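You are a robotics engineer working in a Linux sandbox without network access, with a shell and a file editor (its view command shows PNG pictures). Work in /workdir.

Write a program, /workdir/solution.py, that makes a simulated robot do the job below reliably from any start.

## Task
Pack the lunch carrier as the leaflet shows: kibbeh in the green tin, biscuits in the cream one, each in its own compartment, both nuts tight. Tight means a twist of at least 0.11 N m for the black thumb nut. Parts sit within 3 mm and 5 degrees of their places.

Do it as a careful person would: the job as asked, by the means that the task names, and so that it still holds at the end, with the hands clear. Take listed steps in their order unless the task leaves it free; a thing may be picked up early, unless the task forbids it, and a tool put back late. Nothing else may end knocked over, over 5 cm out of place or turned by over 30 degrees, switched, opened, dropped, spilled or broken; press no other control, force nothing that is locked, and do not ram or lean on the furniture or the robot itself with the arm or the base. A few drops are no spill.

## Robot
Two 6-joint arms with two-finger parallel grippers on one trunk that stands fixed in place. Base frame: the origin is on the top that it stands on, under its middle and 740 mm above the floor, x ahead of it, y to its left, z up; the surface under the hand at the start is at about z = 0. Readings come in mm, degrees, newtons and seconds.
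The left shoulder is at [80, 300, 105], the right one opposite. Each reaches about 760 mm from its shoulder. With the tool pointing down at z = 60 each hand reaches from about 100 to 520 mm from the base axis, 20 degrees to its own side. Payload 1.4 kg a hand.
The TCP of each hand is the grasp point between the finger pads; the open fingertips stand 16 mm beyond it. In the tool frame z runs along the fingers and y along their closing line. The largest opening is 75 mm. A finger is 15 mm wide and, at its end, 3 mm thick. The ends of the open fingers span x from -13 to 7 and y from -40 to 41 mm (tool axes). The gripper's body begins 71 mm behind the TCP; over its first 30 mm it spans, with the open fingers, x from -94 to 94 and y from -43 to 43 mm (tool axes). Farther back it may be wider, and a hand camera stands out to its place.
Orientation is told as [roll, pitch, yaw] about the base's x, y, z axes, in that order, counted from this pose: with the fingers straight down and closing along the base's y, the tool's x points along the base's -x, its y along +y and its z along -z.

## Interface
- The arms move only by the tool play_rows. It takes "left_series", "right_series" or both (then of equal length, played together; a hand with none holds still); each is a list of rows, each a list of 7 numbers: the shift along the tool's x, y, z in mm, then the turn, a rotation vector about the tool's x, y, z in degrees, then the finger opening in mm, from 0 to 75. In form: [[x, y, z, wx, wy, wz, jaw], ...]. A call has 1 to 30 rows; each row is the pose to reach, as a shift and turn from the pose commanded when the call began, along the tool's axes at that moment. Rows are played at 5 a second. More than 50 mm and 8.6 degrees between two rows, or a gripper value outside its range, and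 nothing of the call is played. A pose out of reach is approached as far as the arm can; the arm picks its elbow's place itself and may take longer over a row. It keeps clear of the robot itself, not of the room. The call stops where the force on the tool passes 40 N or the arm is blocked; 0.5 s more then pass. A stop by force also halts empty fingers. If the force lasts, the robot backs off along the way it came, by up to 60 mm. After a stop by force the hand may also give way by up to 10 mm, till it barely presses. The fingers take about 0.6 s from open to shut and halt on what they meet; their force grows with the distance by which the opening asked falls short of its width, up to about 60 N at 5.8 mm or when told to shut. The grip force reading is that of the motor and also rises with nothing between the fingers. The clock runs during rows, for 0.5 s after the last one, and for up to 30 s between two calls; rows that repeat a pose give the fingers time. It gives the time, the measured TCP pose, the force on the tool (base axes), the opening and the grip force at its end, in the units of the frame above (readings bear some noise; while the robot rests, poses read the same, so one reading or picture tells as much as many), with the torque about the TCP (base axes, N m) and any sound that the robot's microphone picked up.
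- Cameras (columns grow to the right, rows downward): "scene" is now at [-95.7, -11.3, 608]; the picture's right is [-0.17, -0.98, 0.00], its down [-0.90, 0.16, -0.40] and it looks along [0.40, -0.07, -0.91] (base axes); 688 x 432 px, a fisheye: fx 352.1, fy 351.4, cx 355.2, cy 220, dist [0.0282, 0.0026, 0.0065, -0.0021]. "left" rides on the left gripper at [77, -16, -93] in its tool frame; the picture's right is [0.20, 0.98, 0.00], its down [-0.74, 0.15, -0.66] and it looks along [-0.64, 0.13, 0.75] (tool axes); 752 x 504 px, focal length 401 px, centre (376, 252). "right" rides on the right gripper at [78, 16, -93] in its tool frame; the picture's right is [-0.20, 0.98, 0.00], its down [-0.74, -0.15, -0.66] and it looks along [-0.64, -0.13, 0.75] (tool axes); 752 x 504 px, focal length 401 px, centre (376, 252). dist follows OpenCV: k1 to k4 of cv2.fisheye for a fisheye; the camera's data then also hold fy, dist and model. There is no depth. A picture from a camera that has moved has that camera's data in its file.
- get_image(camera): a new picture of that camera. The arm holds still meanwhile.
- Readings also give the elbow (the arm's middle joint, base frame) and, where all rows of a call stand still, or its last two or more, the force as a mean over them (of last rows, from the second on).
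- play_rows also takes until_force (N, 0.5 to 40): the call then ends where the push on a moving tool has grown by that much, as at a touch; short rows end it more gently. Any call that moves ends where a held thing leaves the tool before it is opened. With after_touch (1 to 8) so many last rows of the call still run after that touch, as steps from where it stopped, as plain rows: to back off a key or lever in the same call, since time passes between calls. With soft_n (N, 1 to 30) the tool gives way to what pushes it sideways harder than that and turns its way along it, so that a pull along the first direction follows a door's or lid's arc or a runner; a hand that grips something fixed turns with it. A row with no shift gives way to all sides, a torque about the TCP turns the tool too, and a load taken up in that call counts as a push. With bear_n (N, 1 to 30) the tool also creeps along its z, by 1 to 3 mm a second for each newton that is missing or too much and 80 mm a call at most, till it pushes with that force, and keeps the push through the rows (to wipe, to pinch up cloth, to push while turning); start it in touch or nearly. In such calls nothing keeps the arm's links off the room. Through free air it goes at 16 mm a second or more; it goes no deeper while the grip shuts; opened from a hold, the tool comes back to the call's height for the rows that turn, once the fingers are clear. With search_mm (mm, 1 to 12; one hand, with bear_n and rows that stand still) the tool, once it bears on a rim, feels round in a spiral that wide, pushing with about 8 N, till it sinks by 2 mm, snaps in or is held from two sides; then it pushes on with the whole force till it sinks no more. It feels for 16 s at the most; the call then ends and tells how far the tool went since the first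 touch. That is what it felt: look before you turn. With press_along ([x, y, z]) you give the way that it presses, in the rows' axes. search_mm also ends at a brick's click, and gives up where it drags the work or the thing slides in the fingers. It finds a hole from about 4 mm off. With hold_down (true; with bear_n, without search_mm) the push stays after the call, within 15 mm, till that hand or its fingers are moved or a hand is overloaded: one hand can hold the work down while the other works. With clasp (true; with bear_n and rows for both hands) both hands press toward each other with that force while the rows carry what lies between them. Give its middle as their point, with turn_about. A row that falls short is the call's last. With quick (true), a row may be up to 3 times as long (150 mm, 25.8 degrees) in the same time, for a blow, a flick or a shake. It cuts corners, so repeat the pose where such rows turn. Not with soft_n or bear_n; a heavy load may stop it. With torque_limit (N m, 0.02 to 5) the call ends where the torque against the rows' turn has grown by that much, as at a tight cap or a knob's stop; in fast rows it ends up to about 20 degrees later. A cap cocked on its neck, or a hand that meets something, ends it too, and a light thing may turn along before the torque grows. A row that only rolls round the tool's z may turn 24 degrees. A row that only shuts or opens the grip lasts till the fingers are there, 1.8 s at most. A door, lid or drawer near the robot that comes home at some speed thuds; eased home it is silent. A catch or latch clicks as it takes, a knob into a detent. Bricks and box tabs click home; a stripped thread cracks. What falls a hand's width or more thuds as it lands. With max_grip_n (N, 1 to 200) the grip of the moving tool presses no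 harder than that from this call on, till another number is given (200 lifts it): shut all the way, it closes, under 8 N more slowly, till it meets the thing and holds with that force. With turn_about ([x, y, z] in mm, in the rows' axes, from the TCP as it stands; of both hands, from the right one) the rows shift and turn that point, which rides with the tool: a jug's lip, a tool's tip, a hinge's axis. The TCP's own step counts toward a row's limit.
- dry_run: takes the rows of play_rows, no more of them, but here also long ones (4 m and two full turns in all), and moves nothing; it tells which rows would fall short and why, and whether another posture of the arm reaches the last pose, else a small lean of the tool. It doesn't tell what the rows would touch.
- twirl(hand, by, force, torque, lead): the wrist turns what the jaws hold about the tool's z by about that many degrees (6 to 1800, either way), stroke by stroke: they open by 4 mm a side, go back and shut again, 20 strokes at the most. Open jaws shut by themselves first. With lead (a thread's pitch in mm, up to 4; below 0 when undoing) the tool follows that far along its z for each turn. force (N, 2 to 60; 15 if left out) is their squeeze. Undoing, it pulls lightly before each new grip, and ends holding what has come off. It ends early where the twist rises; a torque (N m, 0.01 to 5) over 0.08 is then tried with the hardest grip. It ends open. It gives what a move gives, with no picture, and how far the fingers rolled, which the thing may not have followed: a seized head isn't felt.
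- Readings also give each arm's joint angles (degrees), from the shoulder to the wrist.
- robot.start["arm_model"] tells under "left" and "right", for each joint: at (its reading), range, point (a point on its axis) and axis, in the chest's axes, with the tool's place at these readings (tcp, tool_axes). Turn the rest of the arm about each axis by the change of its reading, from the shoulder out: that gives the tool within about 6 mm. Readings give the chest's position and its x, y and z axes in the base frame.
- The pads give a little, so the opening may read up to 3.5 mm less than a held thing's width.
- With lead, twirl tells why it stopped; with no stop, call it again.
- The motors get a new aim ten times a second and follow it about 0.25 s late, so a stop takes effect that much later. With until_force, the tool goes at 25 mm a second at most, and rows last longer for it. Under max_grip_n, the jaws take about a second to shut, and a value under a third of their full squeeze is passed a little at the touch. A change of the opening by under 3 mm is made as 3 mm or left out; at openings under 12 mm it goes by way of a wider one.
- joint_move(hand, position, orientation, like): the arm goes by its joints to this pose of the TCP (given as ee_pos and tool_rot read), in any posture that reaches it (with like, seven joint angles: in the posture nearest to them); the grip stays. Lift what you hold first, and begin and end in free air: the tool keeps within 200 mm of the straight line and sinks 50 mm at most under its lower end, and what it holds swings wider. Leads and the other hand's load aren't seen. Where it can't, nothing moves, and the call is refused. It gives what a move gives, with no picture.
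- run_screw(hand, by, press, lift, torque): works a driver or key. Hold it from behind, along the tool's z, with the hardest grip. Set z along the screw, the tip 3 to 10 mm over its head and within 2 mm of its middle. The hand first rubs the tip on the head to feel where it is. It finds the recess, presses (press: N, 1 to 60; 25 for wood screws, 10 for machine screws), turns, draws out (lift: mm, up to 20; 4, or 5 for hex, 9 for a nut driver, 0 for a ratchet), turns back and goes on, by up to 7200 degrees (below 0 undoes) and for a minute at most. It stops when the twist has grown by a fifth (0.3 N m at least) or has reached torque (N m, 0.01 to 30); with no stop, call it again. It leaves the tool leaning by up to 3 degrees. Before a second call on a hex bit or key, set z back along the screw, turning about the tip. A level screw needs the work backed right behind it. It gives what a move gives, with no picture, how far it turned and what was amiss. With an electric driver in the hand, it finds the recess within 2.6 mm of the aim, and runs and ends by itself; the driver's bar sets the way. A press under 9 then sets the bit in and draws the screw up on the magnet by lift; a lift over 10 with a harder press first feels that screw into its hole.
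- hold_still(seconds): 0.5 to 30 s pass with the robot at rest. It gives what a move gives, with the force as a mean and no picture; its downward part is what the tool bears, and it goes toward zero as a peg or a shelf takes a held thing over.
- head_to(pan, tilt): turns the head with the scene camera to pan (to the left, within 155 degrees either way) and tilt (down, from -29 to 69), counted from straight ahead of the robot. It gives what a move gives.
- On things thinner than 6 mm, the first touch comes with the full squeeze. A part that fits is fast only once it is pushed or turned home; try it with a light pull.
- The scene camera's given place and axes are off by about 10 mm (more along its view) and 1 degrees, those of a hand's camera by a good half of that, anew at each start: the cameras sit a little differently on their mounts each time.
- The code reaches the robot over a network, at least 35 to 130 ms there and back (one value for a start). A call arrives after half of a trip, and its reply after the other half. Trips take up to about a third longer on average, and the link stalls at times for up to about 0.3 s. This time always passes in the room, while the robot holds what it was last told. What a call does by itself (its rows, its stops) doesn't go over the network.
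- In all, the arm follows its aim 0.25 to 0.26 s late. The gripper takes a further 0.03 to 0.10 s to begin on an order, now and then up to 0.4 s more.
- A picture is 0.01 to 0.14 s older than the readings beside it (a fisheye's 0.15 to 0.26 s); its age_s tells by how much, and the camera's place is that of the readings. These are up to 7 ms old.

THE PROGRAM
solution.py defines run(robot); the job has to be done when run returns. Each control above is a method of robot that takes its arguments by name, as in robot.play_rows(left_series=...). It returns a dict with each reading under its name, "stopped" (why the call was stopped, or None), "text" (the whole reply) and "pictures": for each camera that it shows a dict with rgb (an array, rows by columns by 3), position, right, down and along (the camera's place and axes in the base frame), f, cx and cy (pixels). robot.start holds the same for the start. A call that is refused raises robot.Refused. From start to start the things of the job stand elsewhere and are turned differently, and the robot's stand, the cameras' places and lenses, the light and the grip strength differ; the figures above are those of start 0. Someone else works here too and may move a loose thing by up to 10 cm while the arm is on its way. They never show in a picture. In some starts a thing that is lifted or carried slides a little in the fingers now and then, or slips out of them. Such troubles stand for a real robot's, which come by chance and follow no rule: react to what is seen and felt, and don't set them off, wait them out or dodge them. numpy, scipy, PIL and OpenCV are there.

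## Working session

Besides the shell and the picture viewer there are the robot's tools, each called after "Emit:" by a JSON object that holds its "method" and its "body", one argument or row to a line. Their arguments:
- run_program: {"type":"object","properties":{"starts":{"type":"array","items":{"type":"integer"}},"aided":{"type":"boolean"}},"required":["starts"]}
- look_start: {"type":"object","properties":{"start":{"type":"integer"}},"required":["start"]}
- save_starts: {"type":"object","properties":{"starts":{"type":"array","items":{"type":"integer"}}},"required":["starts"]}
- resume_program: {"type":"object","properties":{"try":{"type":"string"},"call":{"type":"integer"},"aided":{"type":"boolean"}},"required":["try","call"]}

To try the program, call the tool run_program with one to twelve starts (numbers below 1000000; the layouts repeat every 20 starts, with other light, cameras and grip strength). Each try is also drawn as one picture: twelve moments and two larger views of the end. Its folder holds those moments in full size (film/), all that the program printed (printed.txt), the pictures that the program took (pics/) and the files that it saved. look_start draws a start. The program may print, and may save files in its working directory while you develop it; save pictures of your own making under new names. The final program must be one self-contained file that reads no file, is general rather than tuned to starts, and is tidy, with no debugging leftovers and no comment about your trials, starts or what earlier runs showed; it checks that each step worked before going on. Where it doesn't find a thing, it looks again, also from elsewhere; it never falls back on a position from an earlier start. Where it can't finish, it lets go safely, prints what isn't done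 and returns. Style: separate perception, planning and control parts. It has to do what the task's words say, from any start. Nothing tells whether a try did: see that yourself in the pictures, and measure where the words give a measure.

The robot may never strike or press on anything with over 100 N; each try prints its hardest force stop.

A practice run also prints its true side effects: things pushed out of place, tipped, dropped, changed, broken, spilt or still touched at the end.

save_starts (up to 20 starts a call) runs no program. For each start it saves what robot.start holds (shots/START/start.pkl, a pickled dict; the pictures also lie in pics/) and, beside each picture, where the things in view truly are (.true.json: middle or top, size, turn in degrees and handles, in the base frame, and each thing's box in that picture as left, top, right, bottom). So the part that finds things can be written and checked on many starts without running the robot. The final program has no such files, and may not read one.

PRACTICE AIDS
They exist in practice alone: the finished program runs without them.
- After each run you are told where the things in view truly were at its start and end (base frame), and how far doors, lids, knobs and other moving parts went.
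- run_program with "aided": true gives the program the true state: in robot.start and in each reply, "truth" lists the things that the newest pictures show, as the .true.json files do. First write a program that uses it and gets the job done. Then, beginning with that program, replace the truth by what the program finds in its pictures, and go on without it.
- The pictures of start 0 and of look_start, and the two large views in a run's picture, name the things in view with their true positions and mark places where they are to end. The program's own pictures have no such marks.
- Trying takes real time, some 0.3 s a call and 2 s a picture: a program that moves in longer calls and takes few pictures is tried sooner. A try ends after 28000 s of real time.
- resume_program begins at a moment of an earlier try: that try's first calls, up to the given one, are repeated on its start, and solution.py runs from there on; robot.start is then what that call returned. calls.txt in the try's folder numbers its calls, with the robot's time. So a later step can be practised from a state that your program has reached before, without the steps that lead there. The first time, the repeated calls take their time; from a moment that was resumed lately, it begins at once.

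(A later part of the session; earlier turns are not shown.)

View /tmp/sheet4.png

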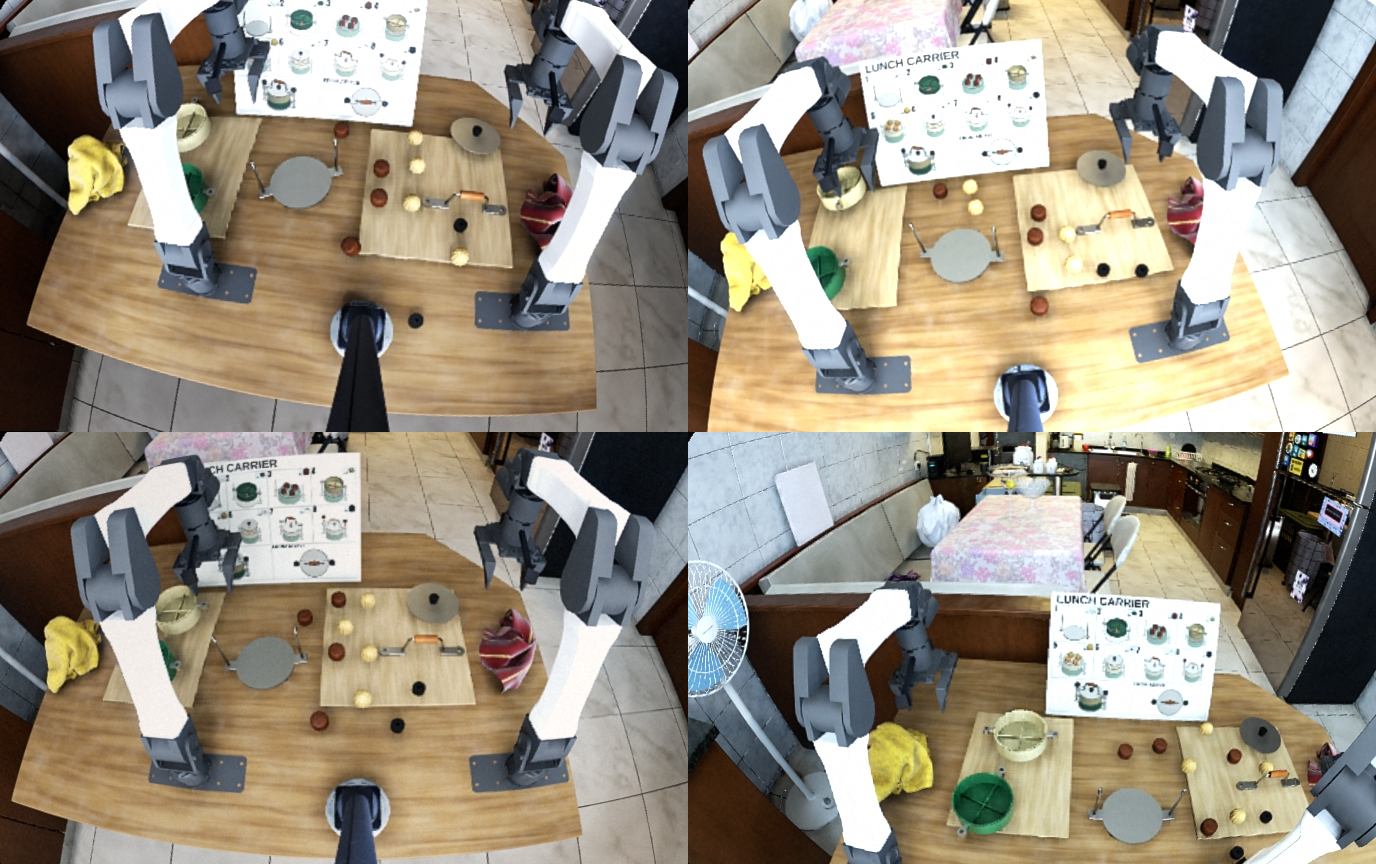

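```bash
mkdir -p /workdir/dev; cd /workdir; cat > dev/base0.py <<'EOF'
import numpy as np, time, pickle, json
from scipy.spatial.transform import Rotation as Rot
R0 = np.diag([-1., 1., -1.])
def rpy2R(rpy): return Rot.from_euler('xyz', rpy, degrees=True).as_matrix() @ R0
def R2rpy(R): return Rot.from_matrix(R @ R0.T).as_euler('xyz', degrees=True)
class A:
    def __init__(s, robot, side):
        s.r = robot; s.side = side; s.last = robot.start
        s.p = np.array(robot.start[side+'_ee_pos'], float); s.R = rpy2R(robot.start[side+'_tool_rot']); s.jaw = 75
    def go(s, p, rpy, jaw=None, step=30, **kw):
        R = rpy2R(rpy) if np.ndim(rpy) == 1 else rpy
        if jaw is not None: s.jaw = jaw
        d = s.R.T @ (np.array(p, float) - s.p); w = np.degrees(Rot.from_matrix(s.R.T @ R).as_rotvec())
        n = int(max(1, np.ceil(np.linalg.norm(d)/step), np.ceil(np.linalg.norm(w)/8)))
        rows = [list(map(float, [*(d*k/n), *(w*k/n), s.jaw])) for k in range(1, n+1)]
        o = s.r.play_rows(**{s.side+'_series': rows}, **kw)
        s.p = np.array(p, float); s.R = R; s.last = o
        print(s.side, 'cmd', np.round(p,1), np.round(R2rpy(R),1), 'got', o[s.side+'_ee_pos'], o[s.side+'_tool_rot'], o[s.side+'_force'], o['stopped'], o['time_s'], list(o.get('pictures', {})))
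        return o
EOF
cat dev/base0.py > solution.py; cat >> solution.py <<'EOF'
def run(robot):
    print([k for k in dir(robot) if not k.startswith('_')])
    L = A(robot, 'left'); Rr = A(robot, 'right')
    o = L.go([380, 300, 220], [0,0,0]); print(o['text']); print(o.keys())
    o = Rr.go([380, -300, 220], [0,0,0])
    o = robot.head_to(pan=0, tilt=50); print(o['text'])
    o = robot.get_image(camera='scene'); print(o['text']); print(o.keys())
    for p, rpy in [([400, 100, 260], [0,-25,-15]), ([470, 120, 240], [0,-25,-15]), ([470, 20, 240], [0,-25,-15]), ([470, -60, 240], [0,-25,-15]), ([460, 100, 150], [0,-25,-15]), ([460, 0, 150], [0,-25,-15]), ([330, 60, 220], [0,0,-15]),([200, 40, 170], [0,0,-15]),([160, 100, 160], [0,0,-60])]:
        L.go(p, rpy); robot.get_image(camera='left')
    L.go([250, 300, 160], [0,0,0]); robot.get_image(camera='left')
    L.go([200, 300, 100], [0,0,0]); robot.get_image(camera='left')
    for p, rpy in [([300, -283, 130], [0,0,0]), ([250, -283, 110], [0,0,0]), ([230, -255, 70], [0,0,0]), ([280, -170, 90], [0,0,20]), ([370, -283, 90], [0,0,0])]:
        Rr.go(p, rpy); robot.get_image(camera='right')
EOF
```

```text
(no output)
```

Emit:
{"method": "run_program", "body": {
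  "starts": [0],
  "aided": true
}}

```text
start 0: the program ran to its end; ended at 28 s after 36 calls; force stops 1, the hardest at 46 N; side effects: lunch tin is still touched; lunch handle is still touched; picture: runs/003_start0/film.png
truly, at the start (base frame, mm): lunch carrier frame middle [216.0, 31.0, 56.0], turned -1.0 degrees; enamel tin middle [256.0, 302.0, 28.0], turned 120.0 degrees; enamel tin middle [426.0, 300.0, 28.0], turned -90.0 degrees; kibbeh ball middle [154.0, -101.0, 13.0], turned -18.0 degrees; maamoul biscuit middle [237.0, -173.0, 21.0], turned -90.0 degrees; kibbeh ball middle [307.0, -108.0, 21.0], turned -90.0 degrees; maamoul biscuit middle [307.0, -173.0, 21.0], turned -90.0 degrees; kibbeh ball middle [400.0, 0.0, 13.0], turned 87.0 degrees; maamoul biscuit middle [401.0, -169.0, 21.0], turned -36.0 degrees; kibbeh ball middle [472.0, 25.0, 13.0], turned -31.0 degrees; maamoul biscuit middle [419.0, 132.0, 13.0], turned -26.0 degrees; carrier lid middle [425.0, -293.0, 22.0], turned -90.0 degrees; carrying handle middle [315.0, -283.0, 35.0], turned -90.0 degrees; black thumb nut middle [252.0, -255.0, 18.0], turned 6.0 degrees; black thumb nut middle [205.0, -327.0, 18.0], turned -176.0 degrees; tin board middle [350.0, 300.0, 4.0], turned -90.0 degrees
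truly, at the end (base frame, mm): lunch carrier frame middle [216.0, 31.0, 56.0], turned -1.0 degrees; enamel tin middle [250.0, 307.0, 29.0], turned 125.0 degrees; enamel tin middle [426.0, 300.0, 28.0], turned -90.0 degrees; kibbeh ball middle [154.0, -101.0, 13.0], turned -18.0 degrees; maamoul biscuit middle [237.0, -173.0, 21.0], turned -90.0 degrees; kibbeh ball middle [307.0, -108.0, 21.0], turned -90.0 degrees; maamoul biscuit middle [345.0, -231.0, 21.0], turned -122.0 degrees; kibbeh ball middle [400.0, 0.0, 13.0], turned 87.0 degrees; maamoul biscuit middle [401.0, -169.0, 21.0], turned -36.0 degrees; kibbeh ball middle [472.0, 25.0, 13.0], turned -31.0 degrees; maamoul biscuit middle [419.0, 132.0, 13.0], turned -26.0 degrees; carrier lid middle [456.0, -322.0, 23.0], turned -67.0 degrees; carrying handle middle [387.0, -374.0, 33.0], turned -93.0 degrees; black thumb nut middle [216.0, -242.0, 21.0], turned -178.0 degrees; black thumb nut middle [205.0, -327.0, 18.0], turned -176.0 degrees; pastry board middle [345.0, -228.0, 4.0], turned -90.0 degrees
7.5, 87.8, 89.7, 0.3]
left_elbow: [191.0, 300.1, 345.1]
right_ee_pos: [393.2, -298.7, 155.4]
right_tool_rot: [0.1, -0.1, -0.3]
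right_force: [1.5, 0.0, 0.8]
right_moment: [0.02, -0.03, 0.02]
right_finger_gap: 75.0
right_finger_force: 0.0
right_joint angles: [0.1, 24.6, 0.0, 67.6, 87.7, 89.9, 0.4]
right_elbow: [190.0, -300.0, 345.1]
chest position: [0.0, 0.4, 105.1]
chest axes: [[1.0, 0.0, 0.0], [0.0, 1.0, 0.0], [0.0, 0.0, 1.0]]
head pan, tilt: [0.1, 50.1]
taken
dict_keys(['stopped', 'text', 'taken', 'truth', 'pictures'])
left cmd [400 100 260] [  0. -25. -15.] got [414.5, 98.9, 197.9] [-0.1, -25.0, -15.1] [4.2, -2.8, 1.5] None 5.1 []
left cmd [470 120 240] [  0. -25. -15.] got [482.3, 120.9, 176.8] [0.0, -25.3, -14.7] [-4.9, 2.6, -3.5] None 6.3 []
left cmd [470  20 240] [  0. -25. -15.] got [483.9, 40.2, 177.6] [-0.5, -25.9, -14.9] [-2.4, 0.8, -0.3] None 7.8 []
left cmd [470 -60 240] [  0. -25. -15.] got [483.6, 36.5, 174.0] [-0.4, -25.7, -15.0] [-0.3, 0.9, -0.1] None 8.6 []
left cmd [460 100 150] [  0. -25. -15.] got [472.2, 194.8, 85.0] [0.0, -25.4, -14.9] [4.1, -1.0, 1.2] None 10.6 []
left cmd [460   0 150] [  0. -25. -15.] got [471.8, 93.3, 84.9] [-0.2, -25.6, -15.2] [-3.6, 1.9, -1.6] None 12.0 []
left cmd [330  60 220] [  0.   0. -15.] got [343.0, 155.4, 154.7] [0.0, -0.6, -15.0] [3.3, -1.1, 1.6] None 13.8 []
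left cmd [200  40 170] [  0.   0. -15.] got [212.7, 136.0, 102.0] [-0.2, -0.5, -15.2] [1.9, -1.3, 1.7] None 15.4 []
left cmd [160 100 160] [  0.   0. -60.] got [172.8, 194.6, 90.5] [0.2, -0.9, -59.6] [0.7, -0.6, 0.7] None 17.2 []
left cmd [250 300 160] [0. 0. 0.] got [263.4, 395.3, 90.3] [-0.4, -0.5, 0.0] [-0.7, -0.5, -2.0] None 19.5 []
left cmd [200 300 100] [0. 0. 0.] got [216.9, 393.2, 35.0] [-0.9, -1.3, 0.3] [5.0, 3.6, 24.7] None 20.7 []
right cmd [ 300 -283  130] [0. 0. 0.] got [312.5, -280.9, 67.0] [0.2, 0.0, -0.1] [4.2, 0.5, 0.8] None 22.4 []
right cmd [ 250 -283  110] [0. 0. 0.] got [261.1, -282.5, 45.3] [0.2, 0.0, -0.2] [3.0, -0.9, -0.6] None 23.4 []
right cmd [ 230 -255   70] [0. 0. 0.] got [249.8, -262.7, 24.4] [0.9, -0.4, 0.0] [-1.0, -1.2, 1.1] stopped in row 2 (right hand): the force on the tool passed its limit at 46 N (the readings are from after the stop); the commanded pose is now the measured one 24.6 []
right cmd [ 280 -170   90] [ 0.  0. 20.] got [301.0, -180.5, 44.8] [0.9, -0.8, 19.6] [-1.8, -2.0, -0.7] None 26.0 []
right cmd [ 370 -283   90] [0. 0. 0.] got [387.2, -292.0, 44.0] [1.5, 0.0, -0.2] [-2.5, -0.3, 0.4] None 27.6 []
```

```bash
cd /workdir; head -c 5000 runs/003_start0/printed.txt; cat runs/003_start0/calls.txt | head -12; ls runs/003_start0 runs/003_start0/pics
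```

```text
['Refused', 'start']
left cmd [380 300 220] [0. 0. 0.] got [393.3, 298.4, 154.7] [-0.3, 0.1, 0.1] [-1.6, -0.4, -0.7] None 0.8 []
time_s: 0.8
left_ee_pos: [393.3, 298.4, 154.7]
left_tool_rot: [-0.3, 0.1, 0.1]
left_force: [-1.6, -0.4, -0.7]
left_moment: [0.03, -0.01, 0.03]
left_finger_gap: 75.0
left_finger_force: 0.0
left_joint angles: [0.1, 24.8, 0.0, 67.5, 87.8, 89.7, 0.3]
left_elbow: [191.0, 300.1, 345.1]
left hand out of reach, approached as far as the arm can: row 1 (row 1: joint 4 at its end (1 is at the shoulder); short by 8.0 mm and 0.0 degrees)
right_ee_pos: [398.0, -298.5, 130.7]
right_tool_rot: [0.1, 0.0, -0.2]
right_force: [0.1, 0.7, 0.9]
right_moment: [-0.02, -0.02, -0.04]
right_finger_gap: 75.0
right_finger_force: 0.1
right_joint angles: [0.2, 24.9, 0.0, 72.8, 82.2, 89.9, 0.4]
right_elbow: [191.0, -300.0, 345.0]
left joints allow a turn about the tool's z of: [120.0, -120.0]
chest position: [0.0, 0.4, 105.1]
chest axes: [[1.0, 0.0, 0.0], [0.0, 1.0, 0.0], [0.0, 0.0, 1.0]]
head pan, tilt: [-10.0, 66.2]
dict_keys(['stopped', 'text', 'time_s', 'left_ee_pos', 'left_tool_rot', 'left_force', 'left_moment', 'left_finger_gap', 'left_finger_force', 'left_joint angles', 'left_elbow', 'left hand out of reach, approached as far as the arm can', 'right_ee_pos', 'right_tool_rot', 'right_force', 'right_moment', 'right_finger_gap', 'right_finger_force', 'right_joint angles', 'right_elbow', "left joints allow a turn about the tool's z of", 'chest position', 'chest axes', 'head pan, tilt', 'truth', 'pictures'])
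right cmd [ 380 -300  220] [0. 0. 0.] got [393.2, -298.7, 155.4] [0.1, -0.1, -0.3] [1.4, 0.4, -0.4] None 1.7 []
time_s: 3.0
left_ee_pos: [393.6, 298.2, 154.9]
left_tool_rot: [-0.3, 0.0, 0.1]
left_force: [-1.4, -0.5, -1.0]
left_moment: [0.0, -0.01, 0.03]
left_finger_gap: 75.0
left_finger_force: 0.0
left_joint angles: [0.2, 24.8, 0.0, 67.5, 87.8, 89.7, 0.3]
left_elbow: [191.0, 300.1, 345.1]
right_ee_pos: [393.2, -298.7, 155.4]
right_tool_rot: [0.1, -0.1, -0.3]
right_force: [1.5, 0.0, 0.8]
right_moment: [0.02, -0.03, 0.02]
right_finger_gap: 75.0
right_finger_force: 0.0
right_joint angles: [0.1, 24.6, 0.0, 67.6, 87.7, 89.9, 0.4]
right_elbow: [190.0, -300.0, 345.1]
chest position: [0.0, 0.4, 105.1]
chest axes: [[1.0, 0.0, 0.0], [0.0, 1.0, 0.0], [0.0, 0.0, 1.0]]
head pan, tilt: [0.1, 50.1]
taken
dict_keys(['stopped', 'text', 'taken', 'truth', 'pictures'])
left cmd [400 100 260] [  0. -25. -15.] got [414.5, 98.9, 197.9] [-0.1, -25.0, -15.1] [4.2, -2.8, 1.5] None 5.1 []
left cmd [470 120 240] [  0. -25. -15.] got [482.3, 120.9, 176.8] [0.0, -25.3, -14.7] [-4.9, 2.6, -3.5] None 6.3 []
left cmd [470  20 240] [  0. -25. -15.] got [483.9, 40.2, 177.6] [-0.5, -25.9, -14.9] [-2.4, 0.8, -0.3] None 7.8 []
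left cmd [470 -60 240] [  0. -25. -15.] got [483.6, 36.5, 174.0] [-0.4, -25.7, -15.0] [-0.3, 0.9, -0.1] None 8.6 []
left cmd [460 100 150] [  0. -25. -15.] got [472.2, 194.8, 85.0] [0.0, -25.4, -14.9] [4.1, -1.0, 1.2] None 10.6 []
left cmd [460   0 150] [  0. -25. -15.] got [471.8, 93.3, 84.9] [-0.2, -25.6, -15.2] [-3.6, 1.9, -1.6] None 12.0 []
left cmd [330  60 220] [  0.   0. -15.] got [343.0, 155.4, 154.7] [0.0, -0.6, -15.0] [3.3, -1.1, 1.6] None 13.8 []
left cmd [200  40 170] [  0.   0. -15.] got [212.7, 136.0, 102.0] [-0.2, -0.5, -15.2] [1.9, -1.3, 1.7] None 15.4 []
left cmd [160 100 160] [  0.   0. -60.] got [172.8, 194.6, 90.5] [0.2, -0.9, -59.6] [0.7, -0.6, 0.7] None 17.2 []
left cmd [250 300 160] [0. 0. 0.] got [263.4, 395.3, 90.3] [-0.4, -0.5, 0.0] [-0.7, -0.5, -2.0] None 19.5 []
left cmd [200 300 100] [0. 0. 0.] got [216.9, 393.2, 35.0] [-0.9, -1.3, 0.3] [5.0, 3.6, 24.7] None 20.7 []
right cmd [ 300 -283  130] [0. 0. 0.] got [312.5, -280.9, 67.0] [0.2, 0.0, -0.1] [4.2, 0.5, 0.8] None 22.4 []
right cmd [ 250 -283  110] [0. 0. 0.] got [261.1, -282.5, 45.3] [0.2, 0.0, -0.2] [3.0, -0.9, -0.6] None 23.4 []
right cmd [ 230 -255   70] [0. 0. 0.] got [249.8, -262.7, 24.4] [0.9, -0.4, 0.0] [-1.0, -1.2, 1.1] stopped in row 2 (right hand): the force on the tool passed its limit at 46 N (the readings are from after the stop); the commanded pose is now the measured one 24.6 []
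right cmd [ 280 -170   90] [ 0.  0. 20.] got [301.0, -180.5, 44.8] [0.9, -0.8, 19.6] [-1.8, -2.0, -0.7] None 26.0 []
right cmd [ 370 -283   90] [0. 0. 0.] got [387.2, -292.0, 44.0] [1.5, 0.0, -0.2] [-2.5, -0.3, 0.4] None 27.6 []
1 0.8 s play_rows
2 1.7 s play_rows
3 3.0 s head_to
4 3.0 s get_image
5 5.1 s play_rows
6 5.1 s get_image
7 6.3 s play_rows
8 6.3 s get_image
9 7.8 s play_rows
10 7.8 s get_image
11 8.6 s play_rows
12 8.6 s get_image
runs/003_start0:
calls.txt
film
film.png
pics
printed.txt
solution.py

runs/003_start0/pics:
000_left.json
000_left.png
000_right.json
000_right.png
000_scene.json
000_scene.png
004_scene.json
004_scene.png
006_left.json
006_left.png
008_left.json
008_left.png
010_left.json
010_left.png
013_left.json
013_left.png
015_left.json
015_left.png
017_left.json
017_left.png
020_left.json
020_left.png
022_left.json
022_left.png
024_left.json
024_left.png
027_left.json
027_left.png
029_left.json
029_left.png
031_right.json
031_right.png
033_right.json
033_right.png
036_right.json
036_right.png
038_right.json
038_right.png
040_right.json
040_right.png
```

```bash
cd /workdir; cat > dev/sheet.py <<'EOF'
import sys
from PIL import Image
# usage: sheet.py out cols scale files...
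out, cols, scale = sys.argv[1], int(sys.argv[2]), float(sys.argv[3])
ims = [Image.open(f).convert('RGB') for f in sys.argv[4:]]
w = int(max(i.width for i in ims)*scale); h = int(max(i.height for i in ims)*scale)
S = Image.new('RGB', (w*cols, h*((len(ims)+cols-1)//cols)))
for k, i in enumerate(ims):
    S.paste(i.resize((int(i.width*scale), int(i.height*scale)), Image.LANCZOS), ((k%cols)*w, (k//cols)*h))
S.save(out)
EOF
python3 -c "
from PIL import Image
S=Image.new('RGB',(752*2,504*2))
for k,n in enumerate(['006','008','010','015']):
    S.paste(Image.open(f'runs/003_start0/pics/{n}_left.png').rotate(180),((k%2)*752,(k//2)*504))
S.save('/tmp/a.png')"
```

```text
(no output)
```

View /tmp/a.png

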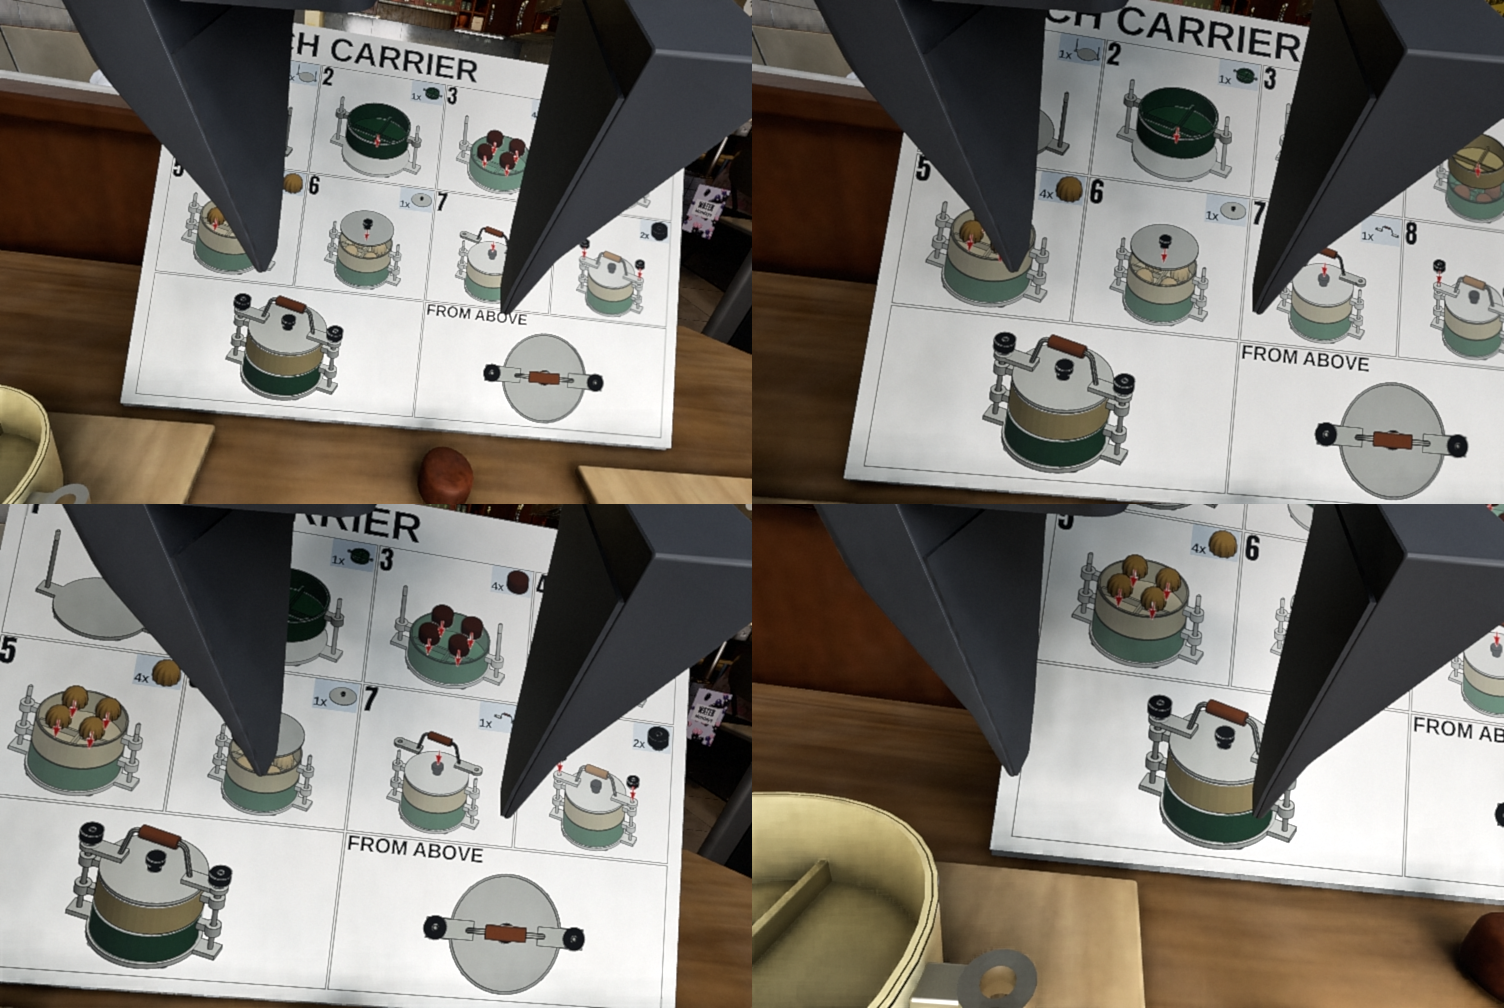

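```bash
cd /workdir; python3 -c "
from PIL import Image
S=Image.new('RGB',(752*2,504*2))
for k,n in enumerate(['022_left','024_left','027_left','031_right']):
    S.paste(Image.open(f'runs/003_start0/pics/{n}.png').rotate(180),((k%2)*752,(k//2)*504))
S.save('/tmp/a.png')"
```

```text
(no output)
```

View /tmp/a.png

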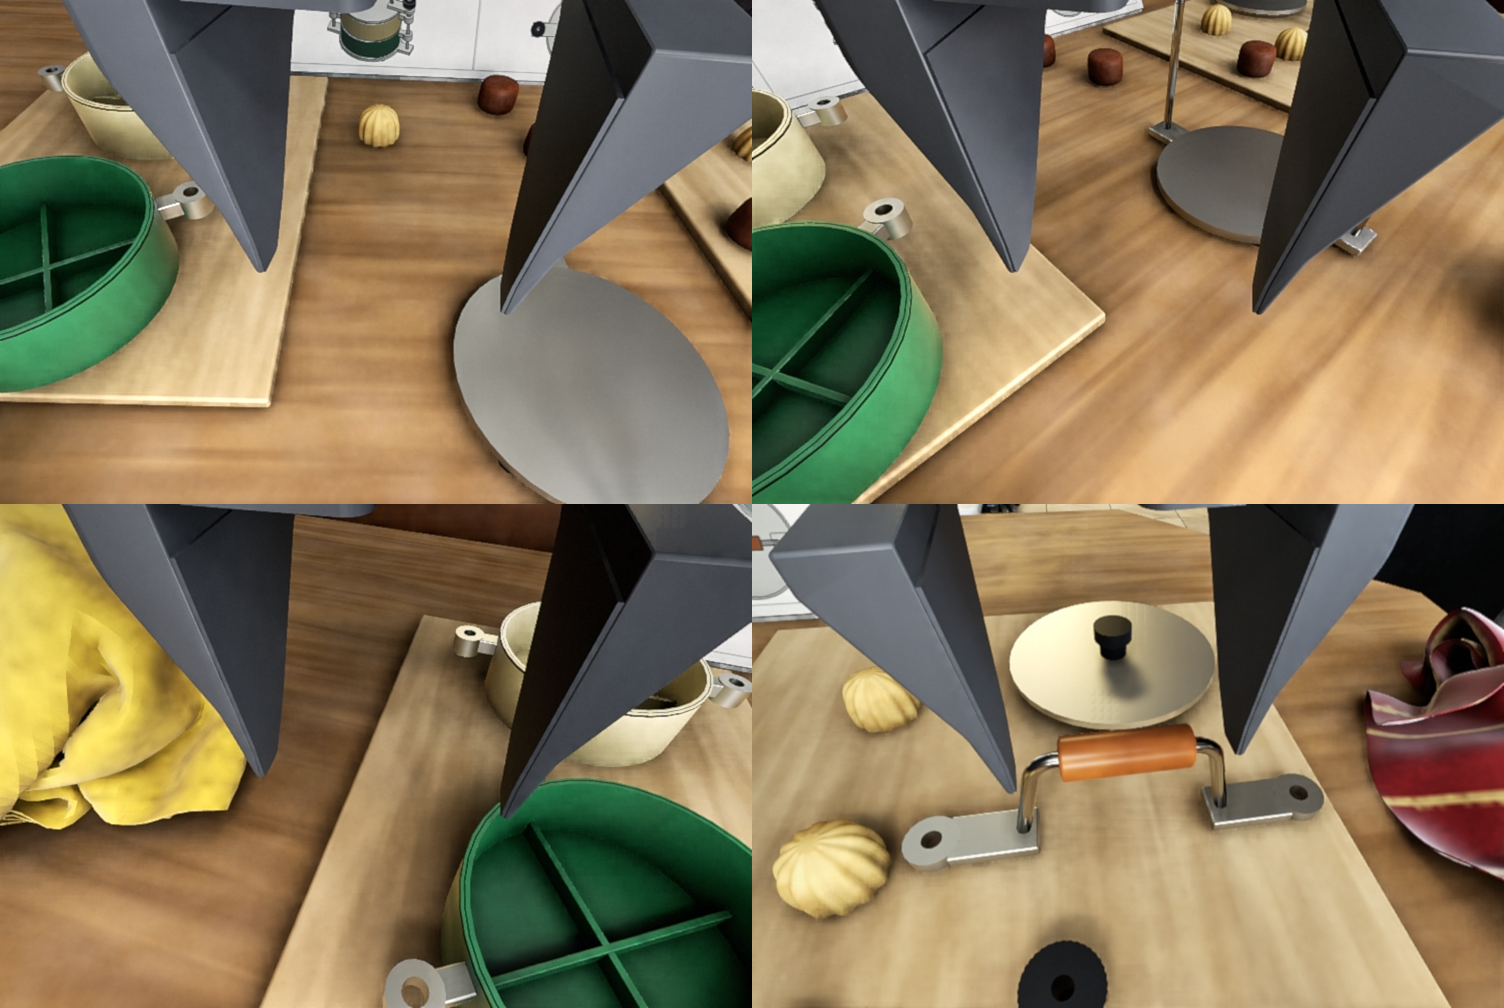

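```bash
cd /workdir; python3 -c "
from PIL import Image
S=Image.new('RGB',(376*4,252*4))
for k in range(8):
    S.paste(Image.open(f'shots/{k}/pics/000_left.png').rotate(180).resize((376,252),Image.LANCZOS),((k%2)*752,(k//2)*252))
    S.paste(Image.open(f'shots/{k}/pics/000_right.png').rotate(180).resize((376,252),Image.LANCZOS),((k%2)*752+376,(k//2)*252))
S.save('/tmp/a.png')
import pickle,numpy as np
from scipy.spatial.transform import Rotation as Rot
R0=np.diag([-1.,1,-1])
for s in range(6):
  st=pickle.load(open(f'shots/{s}/start.pkl','rb'))
  for side in ('left','right'):
    R=Rot.from_euler('xyz',st[side+'_tool_rot'],degrees=True).as_matrix()@R0
    c=st['pictures'][side]
    print(s,side,np.round(R.T@(c['position']-st[side+'_ee_pos']),1),np.round(R.T@c['right'],3),np.round(R.T@c['along'],3))
"

```

```text
0 left [ 77.6 -16.1 -93.6] [ 0.203  0.979 -0.001] [-0.642  0.134  0.755]
0 right [ 77.7  16.1 -93.6] [-0.204  0.979  0.   ] [-0.643 -0.134  0.754]
1 left [ 77.5 -15.9 -93.6] [ 0.203  0.979 -0.001] [-0.643  0.134  0.754]
1 right [ 77.1  16.  -93.5] [-0.203  0.979 -0.001] [-0.642 -0.132  0.755]
2 left [ 77.3 -16.5 -93.6] [0.204 0.979 0.001] [-0.641  0.133  0.756]
2 right [ 77.9  15.8 -93.4] [-0.202  0.979 -0.   ] [-0.642 -0.132  0.756]
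3 left [ 77.3 -16.2 -93.3] [ 0.204  0.979 -0.001] [-0.643  0.134  0.754]
3 right [ 77.2  15.8 -93.3] [-0.204  0.979 -0.002] [-0.643 -0.132  0.755]
4 left [ 78.1 -16.5 -93.4] [ 0.202  0.979 -0.001] [-0.642  0.133  0.755]
4 right [ 77.9  16.1 -93.6] [-0.205  0.979  0.001] [-0.641 -0.134  0.755]
5 left [ 76.9 -16.3 -93.9] [0.202 0.979 0.001] [-0.644  0.132  0.754]
5 right [ 77.6  15.7 -93.3] [-0.203  0.979  0.   ] [-0.644 -0.134  0.753]
```

View /tmp/a.png

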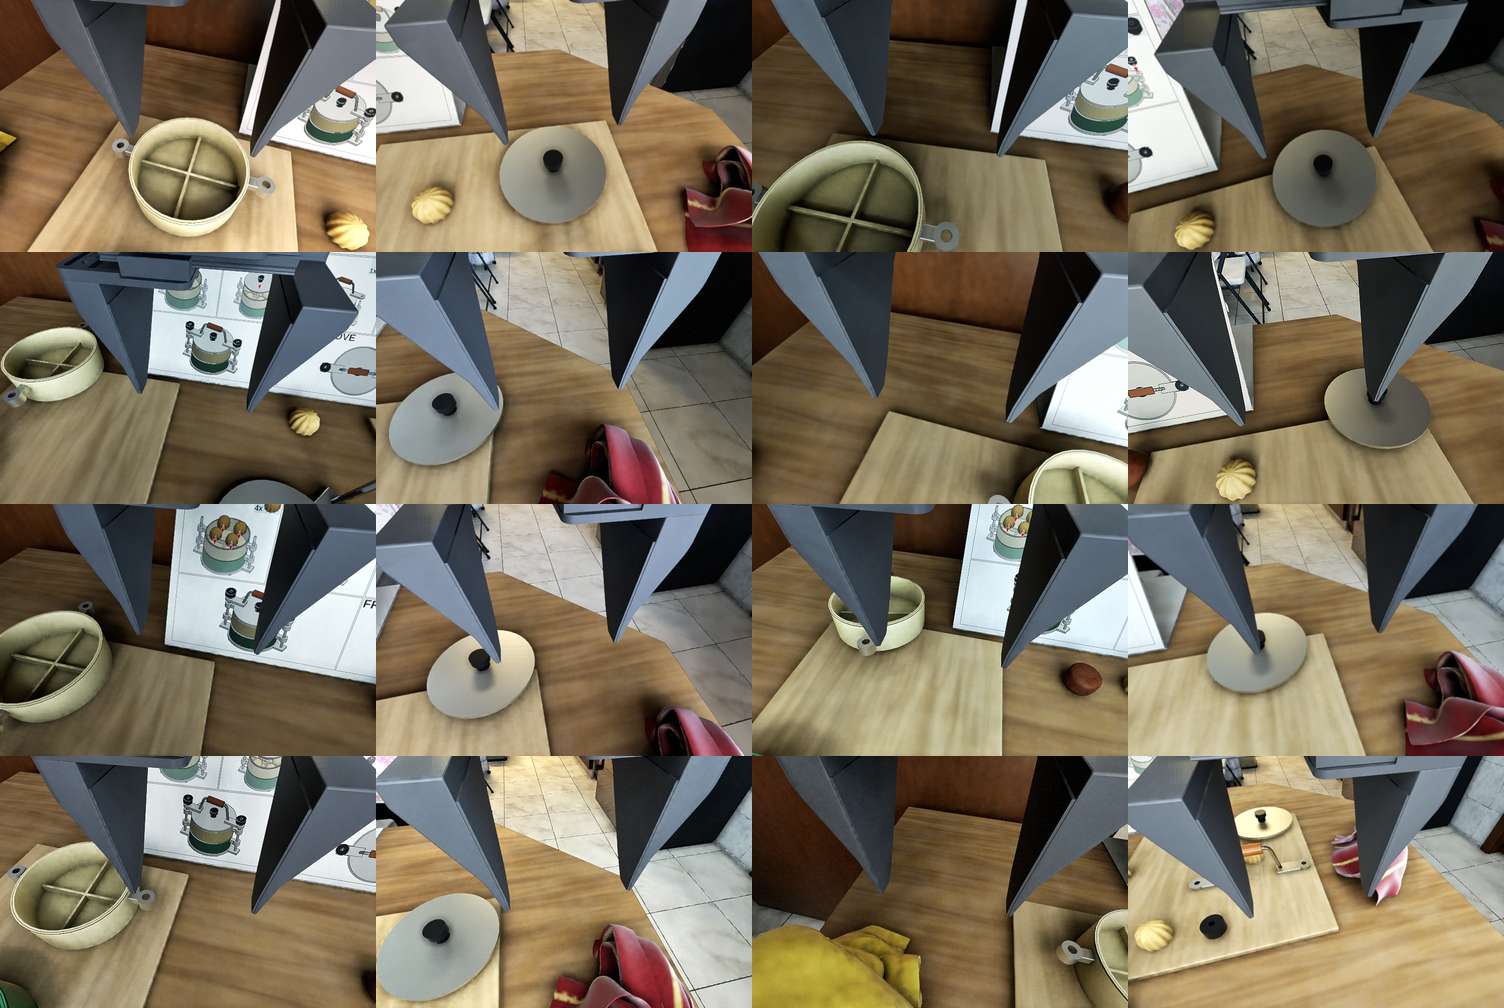

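```bash
cd /workdir; cat > dev/base1.py <<'EOF'
import numpy as np, time, pickle, json
from scipy.spatial.transform import Rotation as Rot
DOWN = np.diag([-1., 1., -1.])
def rpy2R(rpy): return Rot.from_euler('xyz', rpy, degrees=True).as_matrix() @ DOWN
def R2rpy(R): return Rot.from_matrix(R @ DOWN.T).as_euler('xyz', degrees=True)
def rv(w): return Rot.from_rotvec(np.radians(np.asarray(w, float))).as_matrix()
def T_(R, p):
    T = np.eye(4); T[:3,:3] = R; T[:3,3] = p; return T
inv = np.linalg.inv
class Kin:
    L1, L2, BEND, L3, TCP = 264.0, 252.3, 13.76, 74.0, np.array([44.0, 0, 166.2])
    def __init__(s, side):
        s.sg = 1 if side == 'left' else -1
        s.base = np.array([60., 300.*s.sg, 105.])
        s.lo = np.array([-148, -88, 2, -88, 2, -118.]); s.hi = np.array([173, 118, 175, 88, 178, 118.])
    def fk(s, q):
        az = -s.sg*q[0]; a = np.radians([q[1], q[1]+q[2]-s.BEND, q[1]+q[2]+q[3]])
        L = np.array([s.L1, s.L2, s.L3]); Rz = rv([0,0,az])
        W = s.base + Rz @ [20 + L @ np.sin(a), 0, L @ np.cos(a)]
        R = Rz @ rv([0, q[1]+q[2]+q[3]-180, 0]) @ rv([s.sg*(q[4]-90), 0, 0]) @ rv([0, 0, s.sg*q[5]]) @ DOWN
        return T_(R, W + R @ s.TCP)
    def ik(s, T):
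        R = T[:3,:3]; W = T[:3,3] - R @ s.TCP - s.base
        az = np.arctan2(W[1], W[0]); M = rv([0,0,-np.degrees(az)]) @ R
        a = M[:,2]; d5 = np.degrees(np.arcsin(np.clip(a[1], -1, 1))); phi = np.degrees(np.arctan2(a[0], a[2])) % 360
        r = np.hypot(W[0], W[1]) - 20 - s.L3*np.sin(np.radians(phi)); h = W[2] - s.L3*np.cos(np.radians(phi))
        c = (r*r + h*h - s.L1**2 - s.L2**2)/(2*s.L1*s.L2)
        if abs(c) > 1: return None
        e = np.arccos(c); q2 = np.degrees(np.arctan2(r, h) - np.arctan2(s.L2*np.sin(e), s.L1 + s.L2*np.cos(e)))
        q3 = np.degrees(e) + s.BEND
        N = (rv([0, phi-180, 0]) @ rv([d5,0,0])).T @ M @ DOWN
        return np.array([-s.sg*np.degrees(az), q2, q3, phi-q2-q3, 90+s.sg*d5, s.sg*np.degrees(np.arctan2(N[1,0], N[0,0]))])
    def margin(s, T):
        q = s.ik(T)
        if q is None: return -99
        return min(np.min(q-s.lo), np.min(s.hi-q), q[2]-s.BEND-12)
def cam_mount(side):
    a = -11.73 if side == 'left' else 11.73; t = np.radians(41.0)
    Rm = np.array([[0,1,0], [-np.cos(t),0,-np.sin(t)], [-np.sin(t),0,np.cos(t)]]).T
    return T_(rv([0,0,a]) @ Rm, rv([0,0,a]) @ [79.15, 0, -93.5])
LOG = []
class A:
    def __init__(s, robot, side):
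        s.r = robot; s.side = side; s.k = Kin(side); s.take(robot.start); s.cmd = s.T.copy(); s.jaw = 75
    def take(s, o):
        s.o = o; s.T = T_(rpy2R(o[s.side+'_tool_rot']), o[s.side+'_ee_pos'])
        s.q = np.delete(o[s.side+'_joint angles'], 2)
    def play(s, Ts, jaw=None, verbose=True, **kw):
        if jaw is not None: s.jaw = jaw
        for i in range(0, len(Ts), 30):
            rows = []
            for T in Ts[i:i+30]:
                D = inv(s.cmd) @ T
                rows.append([*map(float, D[:3,3]), *map(float, np.degrees(Rot.from_matrix(D[:3,:3]).as_rotvec())), float(s.jaw)])
            o = s.r.play_rows(**{s.side+'_series': rows}, **kw); s.take(o); s.cmd = Ts[i:i+30][-1].copy()
            extra = [f'{k}: {v}' for k, v in o.items() if 'reach' in k or 'sound' in k or 'heard' in k]
            if verbose: print(s.side, 'cmd', np.round(s.cmd[:3,3],1), np.round(R2rpy(s.cmd[:3,:3]),1), 'err', np.round(s.T[:3,3]-s.cmd[:3,3],1), np.round(np.degrees(Rot.from_matrix(s.T[:3,:3] @ s.cmd[:3,:3].T).as_rotvec()),1), 'F', o[s.side+'_force'], 'gap', o[s.side+'_finger_gap'], o['stopped'], o['time_s'], extra)
            if o['stopped'] or any('reach' in k for k in o):
                s.cmd = s.T.copy(); break
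        return o
    def line(s, T, step=30, **kw):
        D = T[:3,3]-s.cmd[:3,3]; w = np.degrees(Rot.from_matrix(T[:3,:3] @ s.cmd[:3,:3].T).as_rotvec())
        n = int(max(1, np.ceil(np.linalg.norm(D)/step), np.ceil(np.linalg.norm(w)/8)))
        return s.play([T_(rv(w*k/n) @ s.cmd[:3,:3], s.cmd[:3,3]+D*k/n) for k in range(1, n+1)], **kw)
    def joint(s, T, **kw):
        q0 = s.k.ik(s.cmd); q1 = s.k.ik(T); n = 1
        assert s.k.margin(T) > 0, ('unreachable', T[:3,3], q1)
        while True:
            Ts = [s.k.fk(q0+(q1-q0)*k/n) for k in range(n+1)]
            if all(np.linalg.norm(a[:3,3]-b[:3,3]) < 40 and np.degrees(Rot.from_matrix(a[:3,:3].T @ b[:3,:3]).magnitude()) < 8 for a, b in zip(Ts, Ts[1:])): break
            n += 1
        return s.play(Ts[1:], **kw)
    def shot(s, tag=''):
        o = s.r.get_image(camera=s.side); p = o['pictures'][s.side]
        LOG.append(dict(side=s.side, tag=tag, T=s.T.copy(), q=s.q.copy(), gap=s.o[s.side+'_finger_gap'], pic=p, truth=o.get('truth'), force=s.o[s.side+'_force']))
        return p
    def view(s, target, dist, yaw, pitch, px=(376, 150)):
        R = rv([0,0,yaw]) @ rv([0,-pitch,0]) @ DOWN
        d = np.array([(px[0]-376)/401.1, (px[1]-252)/401.1, 1]); d *= dist/np.linalg.norm(d)
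        return T_(R, np.array(target, float) - R @ (cam_mount(s.side) @ [*d, 1])[:3])
def save(): pickle.dump(LOG, open('log.pkl', 'wb'))
EOF
python3 - <<'EOF'
import sys; sys.path.insert(0,'/workdir/dev')
from base1 import *
for s in (0,1,7):
  st=pickle.load(open(f'/workdir/shots/{s}/start.pkl','rb'))
  for side in ('left','right'):
    k=Kin(side); T=T_(rpy2R(st[side+'_tool_rot']),st[side+'_ee_pos']); q=np.delete(st[side+'_joint angles'],2)
    print(np.round(k.ik(T)-q,2), np.round(k.fk(q)[:3,3]-T[:3,3],2), np.abs(k.fk(k.ik(T))-T).max())
    print(np.round(cam_mount(side)[:3].T,3).tolist())
k=Kin('left')
for pitch in (0,5,10,15,20,30,40):
  for yaw in (0,90):
    print('pitch',pitch,'yaw',yaw,[ (z,max([r for r in range(100,700,5) if k.margin(T_(rv([0,-pitch,0])@rv([0,0,yaw])@DOWN,[60+r,300,z]))>1.5],default=0)) for z in (15,30,60,90,105,120,140,165,190)])
EOF
```

```text
[-0.03 -0.02  0.07 -0.05  0.   -0.03] [ 0.06 -0.17  0.16] 2.842170943040401e-14
[[0.203, 0.979, 0.0], [-0.739, 0.153, -0.656], [-0.642, 0.133, 0.755], [77.497, -16.091, -93.5]]
[-0.04 -0.02  0.07  0.05  0.   -0.04] [0.46 0.28 0.12] 5.684341886080802e-14
[[-0.203, 0.979, 0.0], [-0.739, -0.153, -0.656], [-0.642, -0.133, 0.755], [77.497, 16.091, -93.5]]
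[-0.04  0.09  0.04 -0.03  0.   -0.04] [ 0.04 -0.27  0.67] 1.1368683772161603e-13
[[0.203, 0.979, 0.0], [-0.739, 0.153, -0.656], [-0.642, 0.133, 0.755], [77.497, -16.091, -93.5]]
[ 0.02 -0.07  0.07 -0.1   0.    0.02] [-0.12 -0.13 -0.05] 8.526512829121202e-14
[[-0.203, 0.979, 0.0], [-0.739, -0.153, -0.656], [-0.642, -0.133, 0.755], [77.497, 16.091, -93.5]]
[ 0.03 -0.02  0.04 -0.03 -0.   -0.07] [0.05 0.14 0.07] 1.4210854715202004e-13
[[0.203, 0.979, 0.0], [-0.739, 0.153, -0.656], [-0.642, 0.133, 0.755], [77.497, -16.091, -93.5]]
[ 0.02 -0.05  0.08 -0.06  0.03  0.02] [ 0.04 -0.14  0.12] 1.1368683772161603e-13
[[-0.203, 0.979, 0.0], [-0.739, -0.153, -0.656], [-0.642, -0.133, 0.755], [77.497, 16.091, -93.5]]
pitch 0 yaw 0 [(15, 465), (30, 455), (60, 440), (90, 415), (105, 400), (120, 380), (140, 350), (165, 290), (190, 0)]
pitch 0 yaw 90 [(15, 505), (30, 500), (60, 480), (90, 455), (105, 440), (120, 425), (140, 390), (165, 330), (190, 0)]
pitch 5 yaw 0 [(15, 485), (30, 480), (60, 465), (90, 445), (105, 435), (120, 420), (140, 395), (165, 355), (190, 275)]
pitch 5 yaw 90 [(15, 525), (30, 520), (60, 510), (90, 490), (105, 480), (120, 465), (140, 440), (165, 405), (190, 335)]
pitch 10 yaw 0 [(15, 505), (30, 500), (60, 490), (90, 475), (105, 465), (120, 455), (140, 435), (165, 405), (190, 360)]
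pitch 10 yaw 90 [(15, 550), (30, 545), (60, 535), (90, 520), (105, 510), (120, 500), (140, 485), (165, 455), (190, 415)]
pitch 15 yaw 0 [(15, 525), (30, 520), (60, 510), (90, 495), (105, 490), (120, 480), (140, 465), (165, 440), (190, 410)]
pitch 15 yaw 90 [(15, 570), (30, 565), (60, 555), (90, 540), (105, 535), (120, 525), (140, 515), (165, 495), (190, 465)]
pitch 20 yaw 0 [(15, 550), (30, 545), (60, 530), (90, 520), (105, 510), (120, 505), (140, 490), (165, 475), (190, 450)]
pitch 20 yaw 90 [(15, 590), (30, 590), (60, 580), (90, 565), (105, 560), (120, 550), (140, 540), (165, 525), (190, 505)]
pitch 30 yaw 0 [(15, 595), (30, 590), (60, 580), (90, 565), (105, 560), (120, 550), (140, 540), (165, 520), (190, 505)]
pitch 30 yaw 90 [(15, 635), (30, 630), (60, 620), (90, 610), (105, 605), (120, 595), (140, 585), (165, 575), (190, 555)]
pitch 40 yaw 0 [(15, 635), (30, 630), (60, 625), (90, 610), (105, 605), (120, 600), (140, 585), (165, 575), (190, 555)]
pitch 40 yaw 90 [(15, 675), (30, 670), (60, 665), (90, 655), (105, 650), (120, 645), (140, 635), (165, 620), (190, 605)]
```

```bash
cd /workdir; cat dev/base1.py > solution.py; cat >> solution.py <<'EOF'
def run(robot):
    L = A(robot, 'left'); Rr = A(robot, 'right')
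    def high(a, T):
        p = T[:3,3]; d = p[:2]-a.k.base[:2]; az = np.degrees(np.arctan2(d[1], d[0])); r = min(np.linalg.norm(d), 400)
        return T_(rv([0,0,az]) @ rv([0,-20,0]) @ DOWN, [*(a.k.base[:2]+d/np.linalg.norm(d)*r), 200])
    def look(a, tag, target, dist, yaw, pitch, px=(376,150), via=True):
        T = a.view(target, dist, yaw, pitch, px)
        if a.k.margin(T) < 1: print('skip', tag, np.round(T[:3,3]), a.k.ik(T)); return
        if via: a.joint(high(a, a.cmd), verbose=False); a.joint(high(a, T), verbose=False)
        print(tag, end=' '); a.joint(T); a.shot(tag)
    try:
        for a in (L, Rr):
            a.joint(T_(rv([0,0,a.k.sg*10]) @ DOWN, [150, a.k.sg*480, 150]))
            for j in (75, 50, 25, 0):
                a.play([a.cmd]*2, jaw=j); a.shot('finger')
            a.play([a.cmd]*2, jaw=75)
        F = [216, 31, 40]
        look(L, 'frame', F, 230, -60, 0); look(L, 'frame', F, 230, -90, 0, via=False); look(L, 'frame', F, 260, -90, 15, (376,250), via=False)
        look(L, 'frame', [216,31,60], 200, -90, 20, (376,190), via=False)
        look(L, 'post', [294,30,105], 110, -60, 20, (376,150)); look(L, 'post', [294,30,105], 120, -60, 40, (376,200), via=False)
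        G = [256, 302, 35]
        look(L, 'green', G, 200, 30, 0); look(L, 'green', G, 160, 30, 0, via=False); look(L, 'green', G, 200, -60, 0, via=False); look(L, 'green', G, 200, 80, 10, via=False)
        Cc = [426, 300, 35]
        look(L, 'cream', Cc, 200, 0, 0); look(L, 'cream', Cc, 160, 0, 10, via=False); look(L, 'cream', Cc, 220, 0, 30, (376,200), via=False); look(L, 'cream', Cc, 200, 50, 10, via=False)
        look(L, 'biscuit', [419,132,13], 140, -30, 10); look(L, 'kibbeh', [400,0,13], 140, -40, 20, via=False)
        L.joint(high(L, L.cmd)); L.joint(T_(DOWN, [200, 450, 150]))
        look(Rr, 'frame', F, 230, 60, 0); look(Rr, 'frame', F, 230, 90, 0, via=False); look(Rr, 'frame', [216,31,60], 200, 90, 20, (376,190), via=False)
        H = [315,-283,30]
        look(Rr, 'handle', H, 200, 0, 0); look(Rr, 'handle', H, 160, 0, 0, via=False); look(Rr, 'handle', H, 170, 0, 25, via=False); look(Rr, 'handle', H, 230, 90, 0, via=False); look(Rr, 'handle', H, 230, -60, 0, via=False)
        D = [425,-293,15]
        look(Rr, 'lid', D, 200, 0, 0); look(Rr, 'lid', D, 150, 0, 20, via=False); look(Rr, 'lid', D, 200, 45, 10, via=False)
        N = [252,-255,18]
        look(Rr, 'nut', N, 140, 10, 0); look(Rr, 'nut', N, 170, 10, 25, via=False)
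        Rr.joint(high(Rr, Rr.cmd))
    finally:
        save()
EOF
```

```text
(no output)
```

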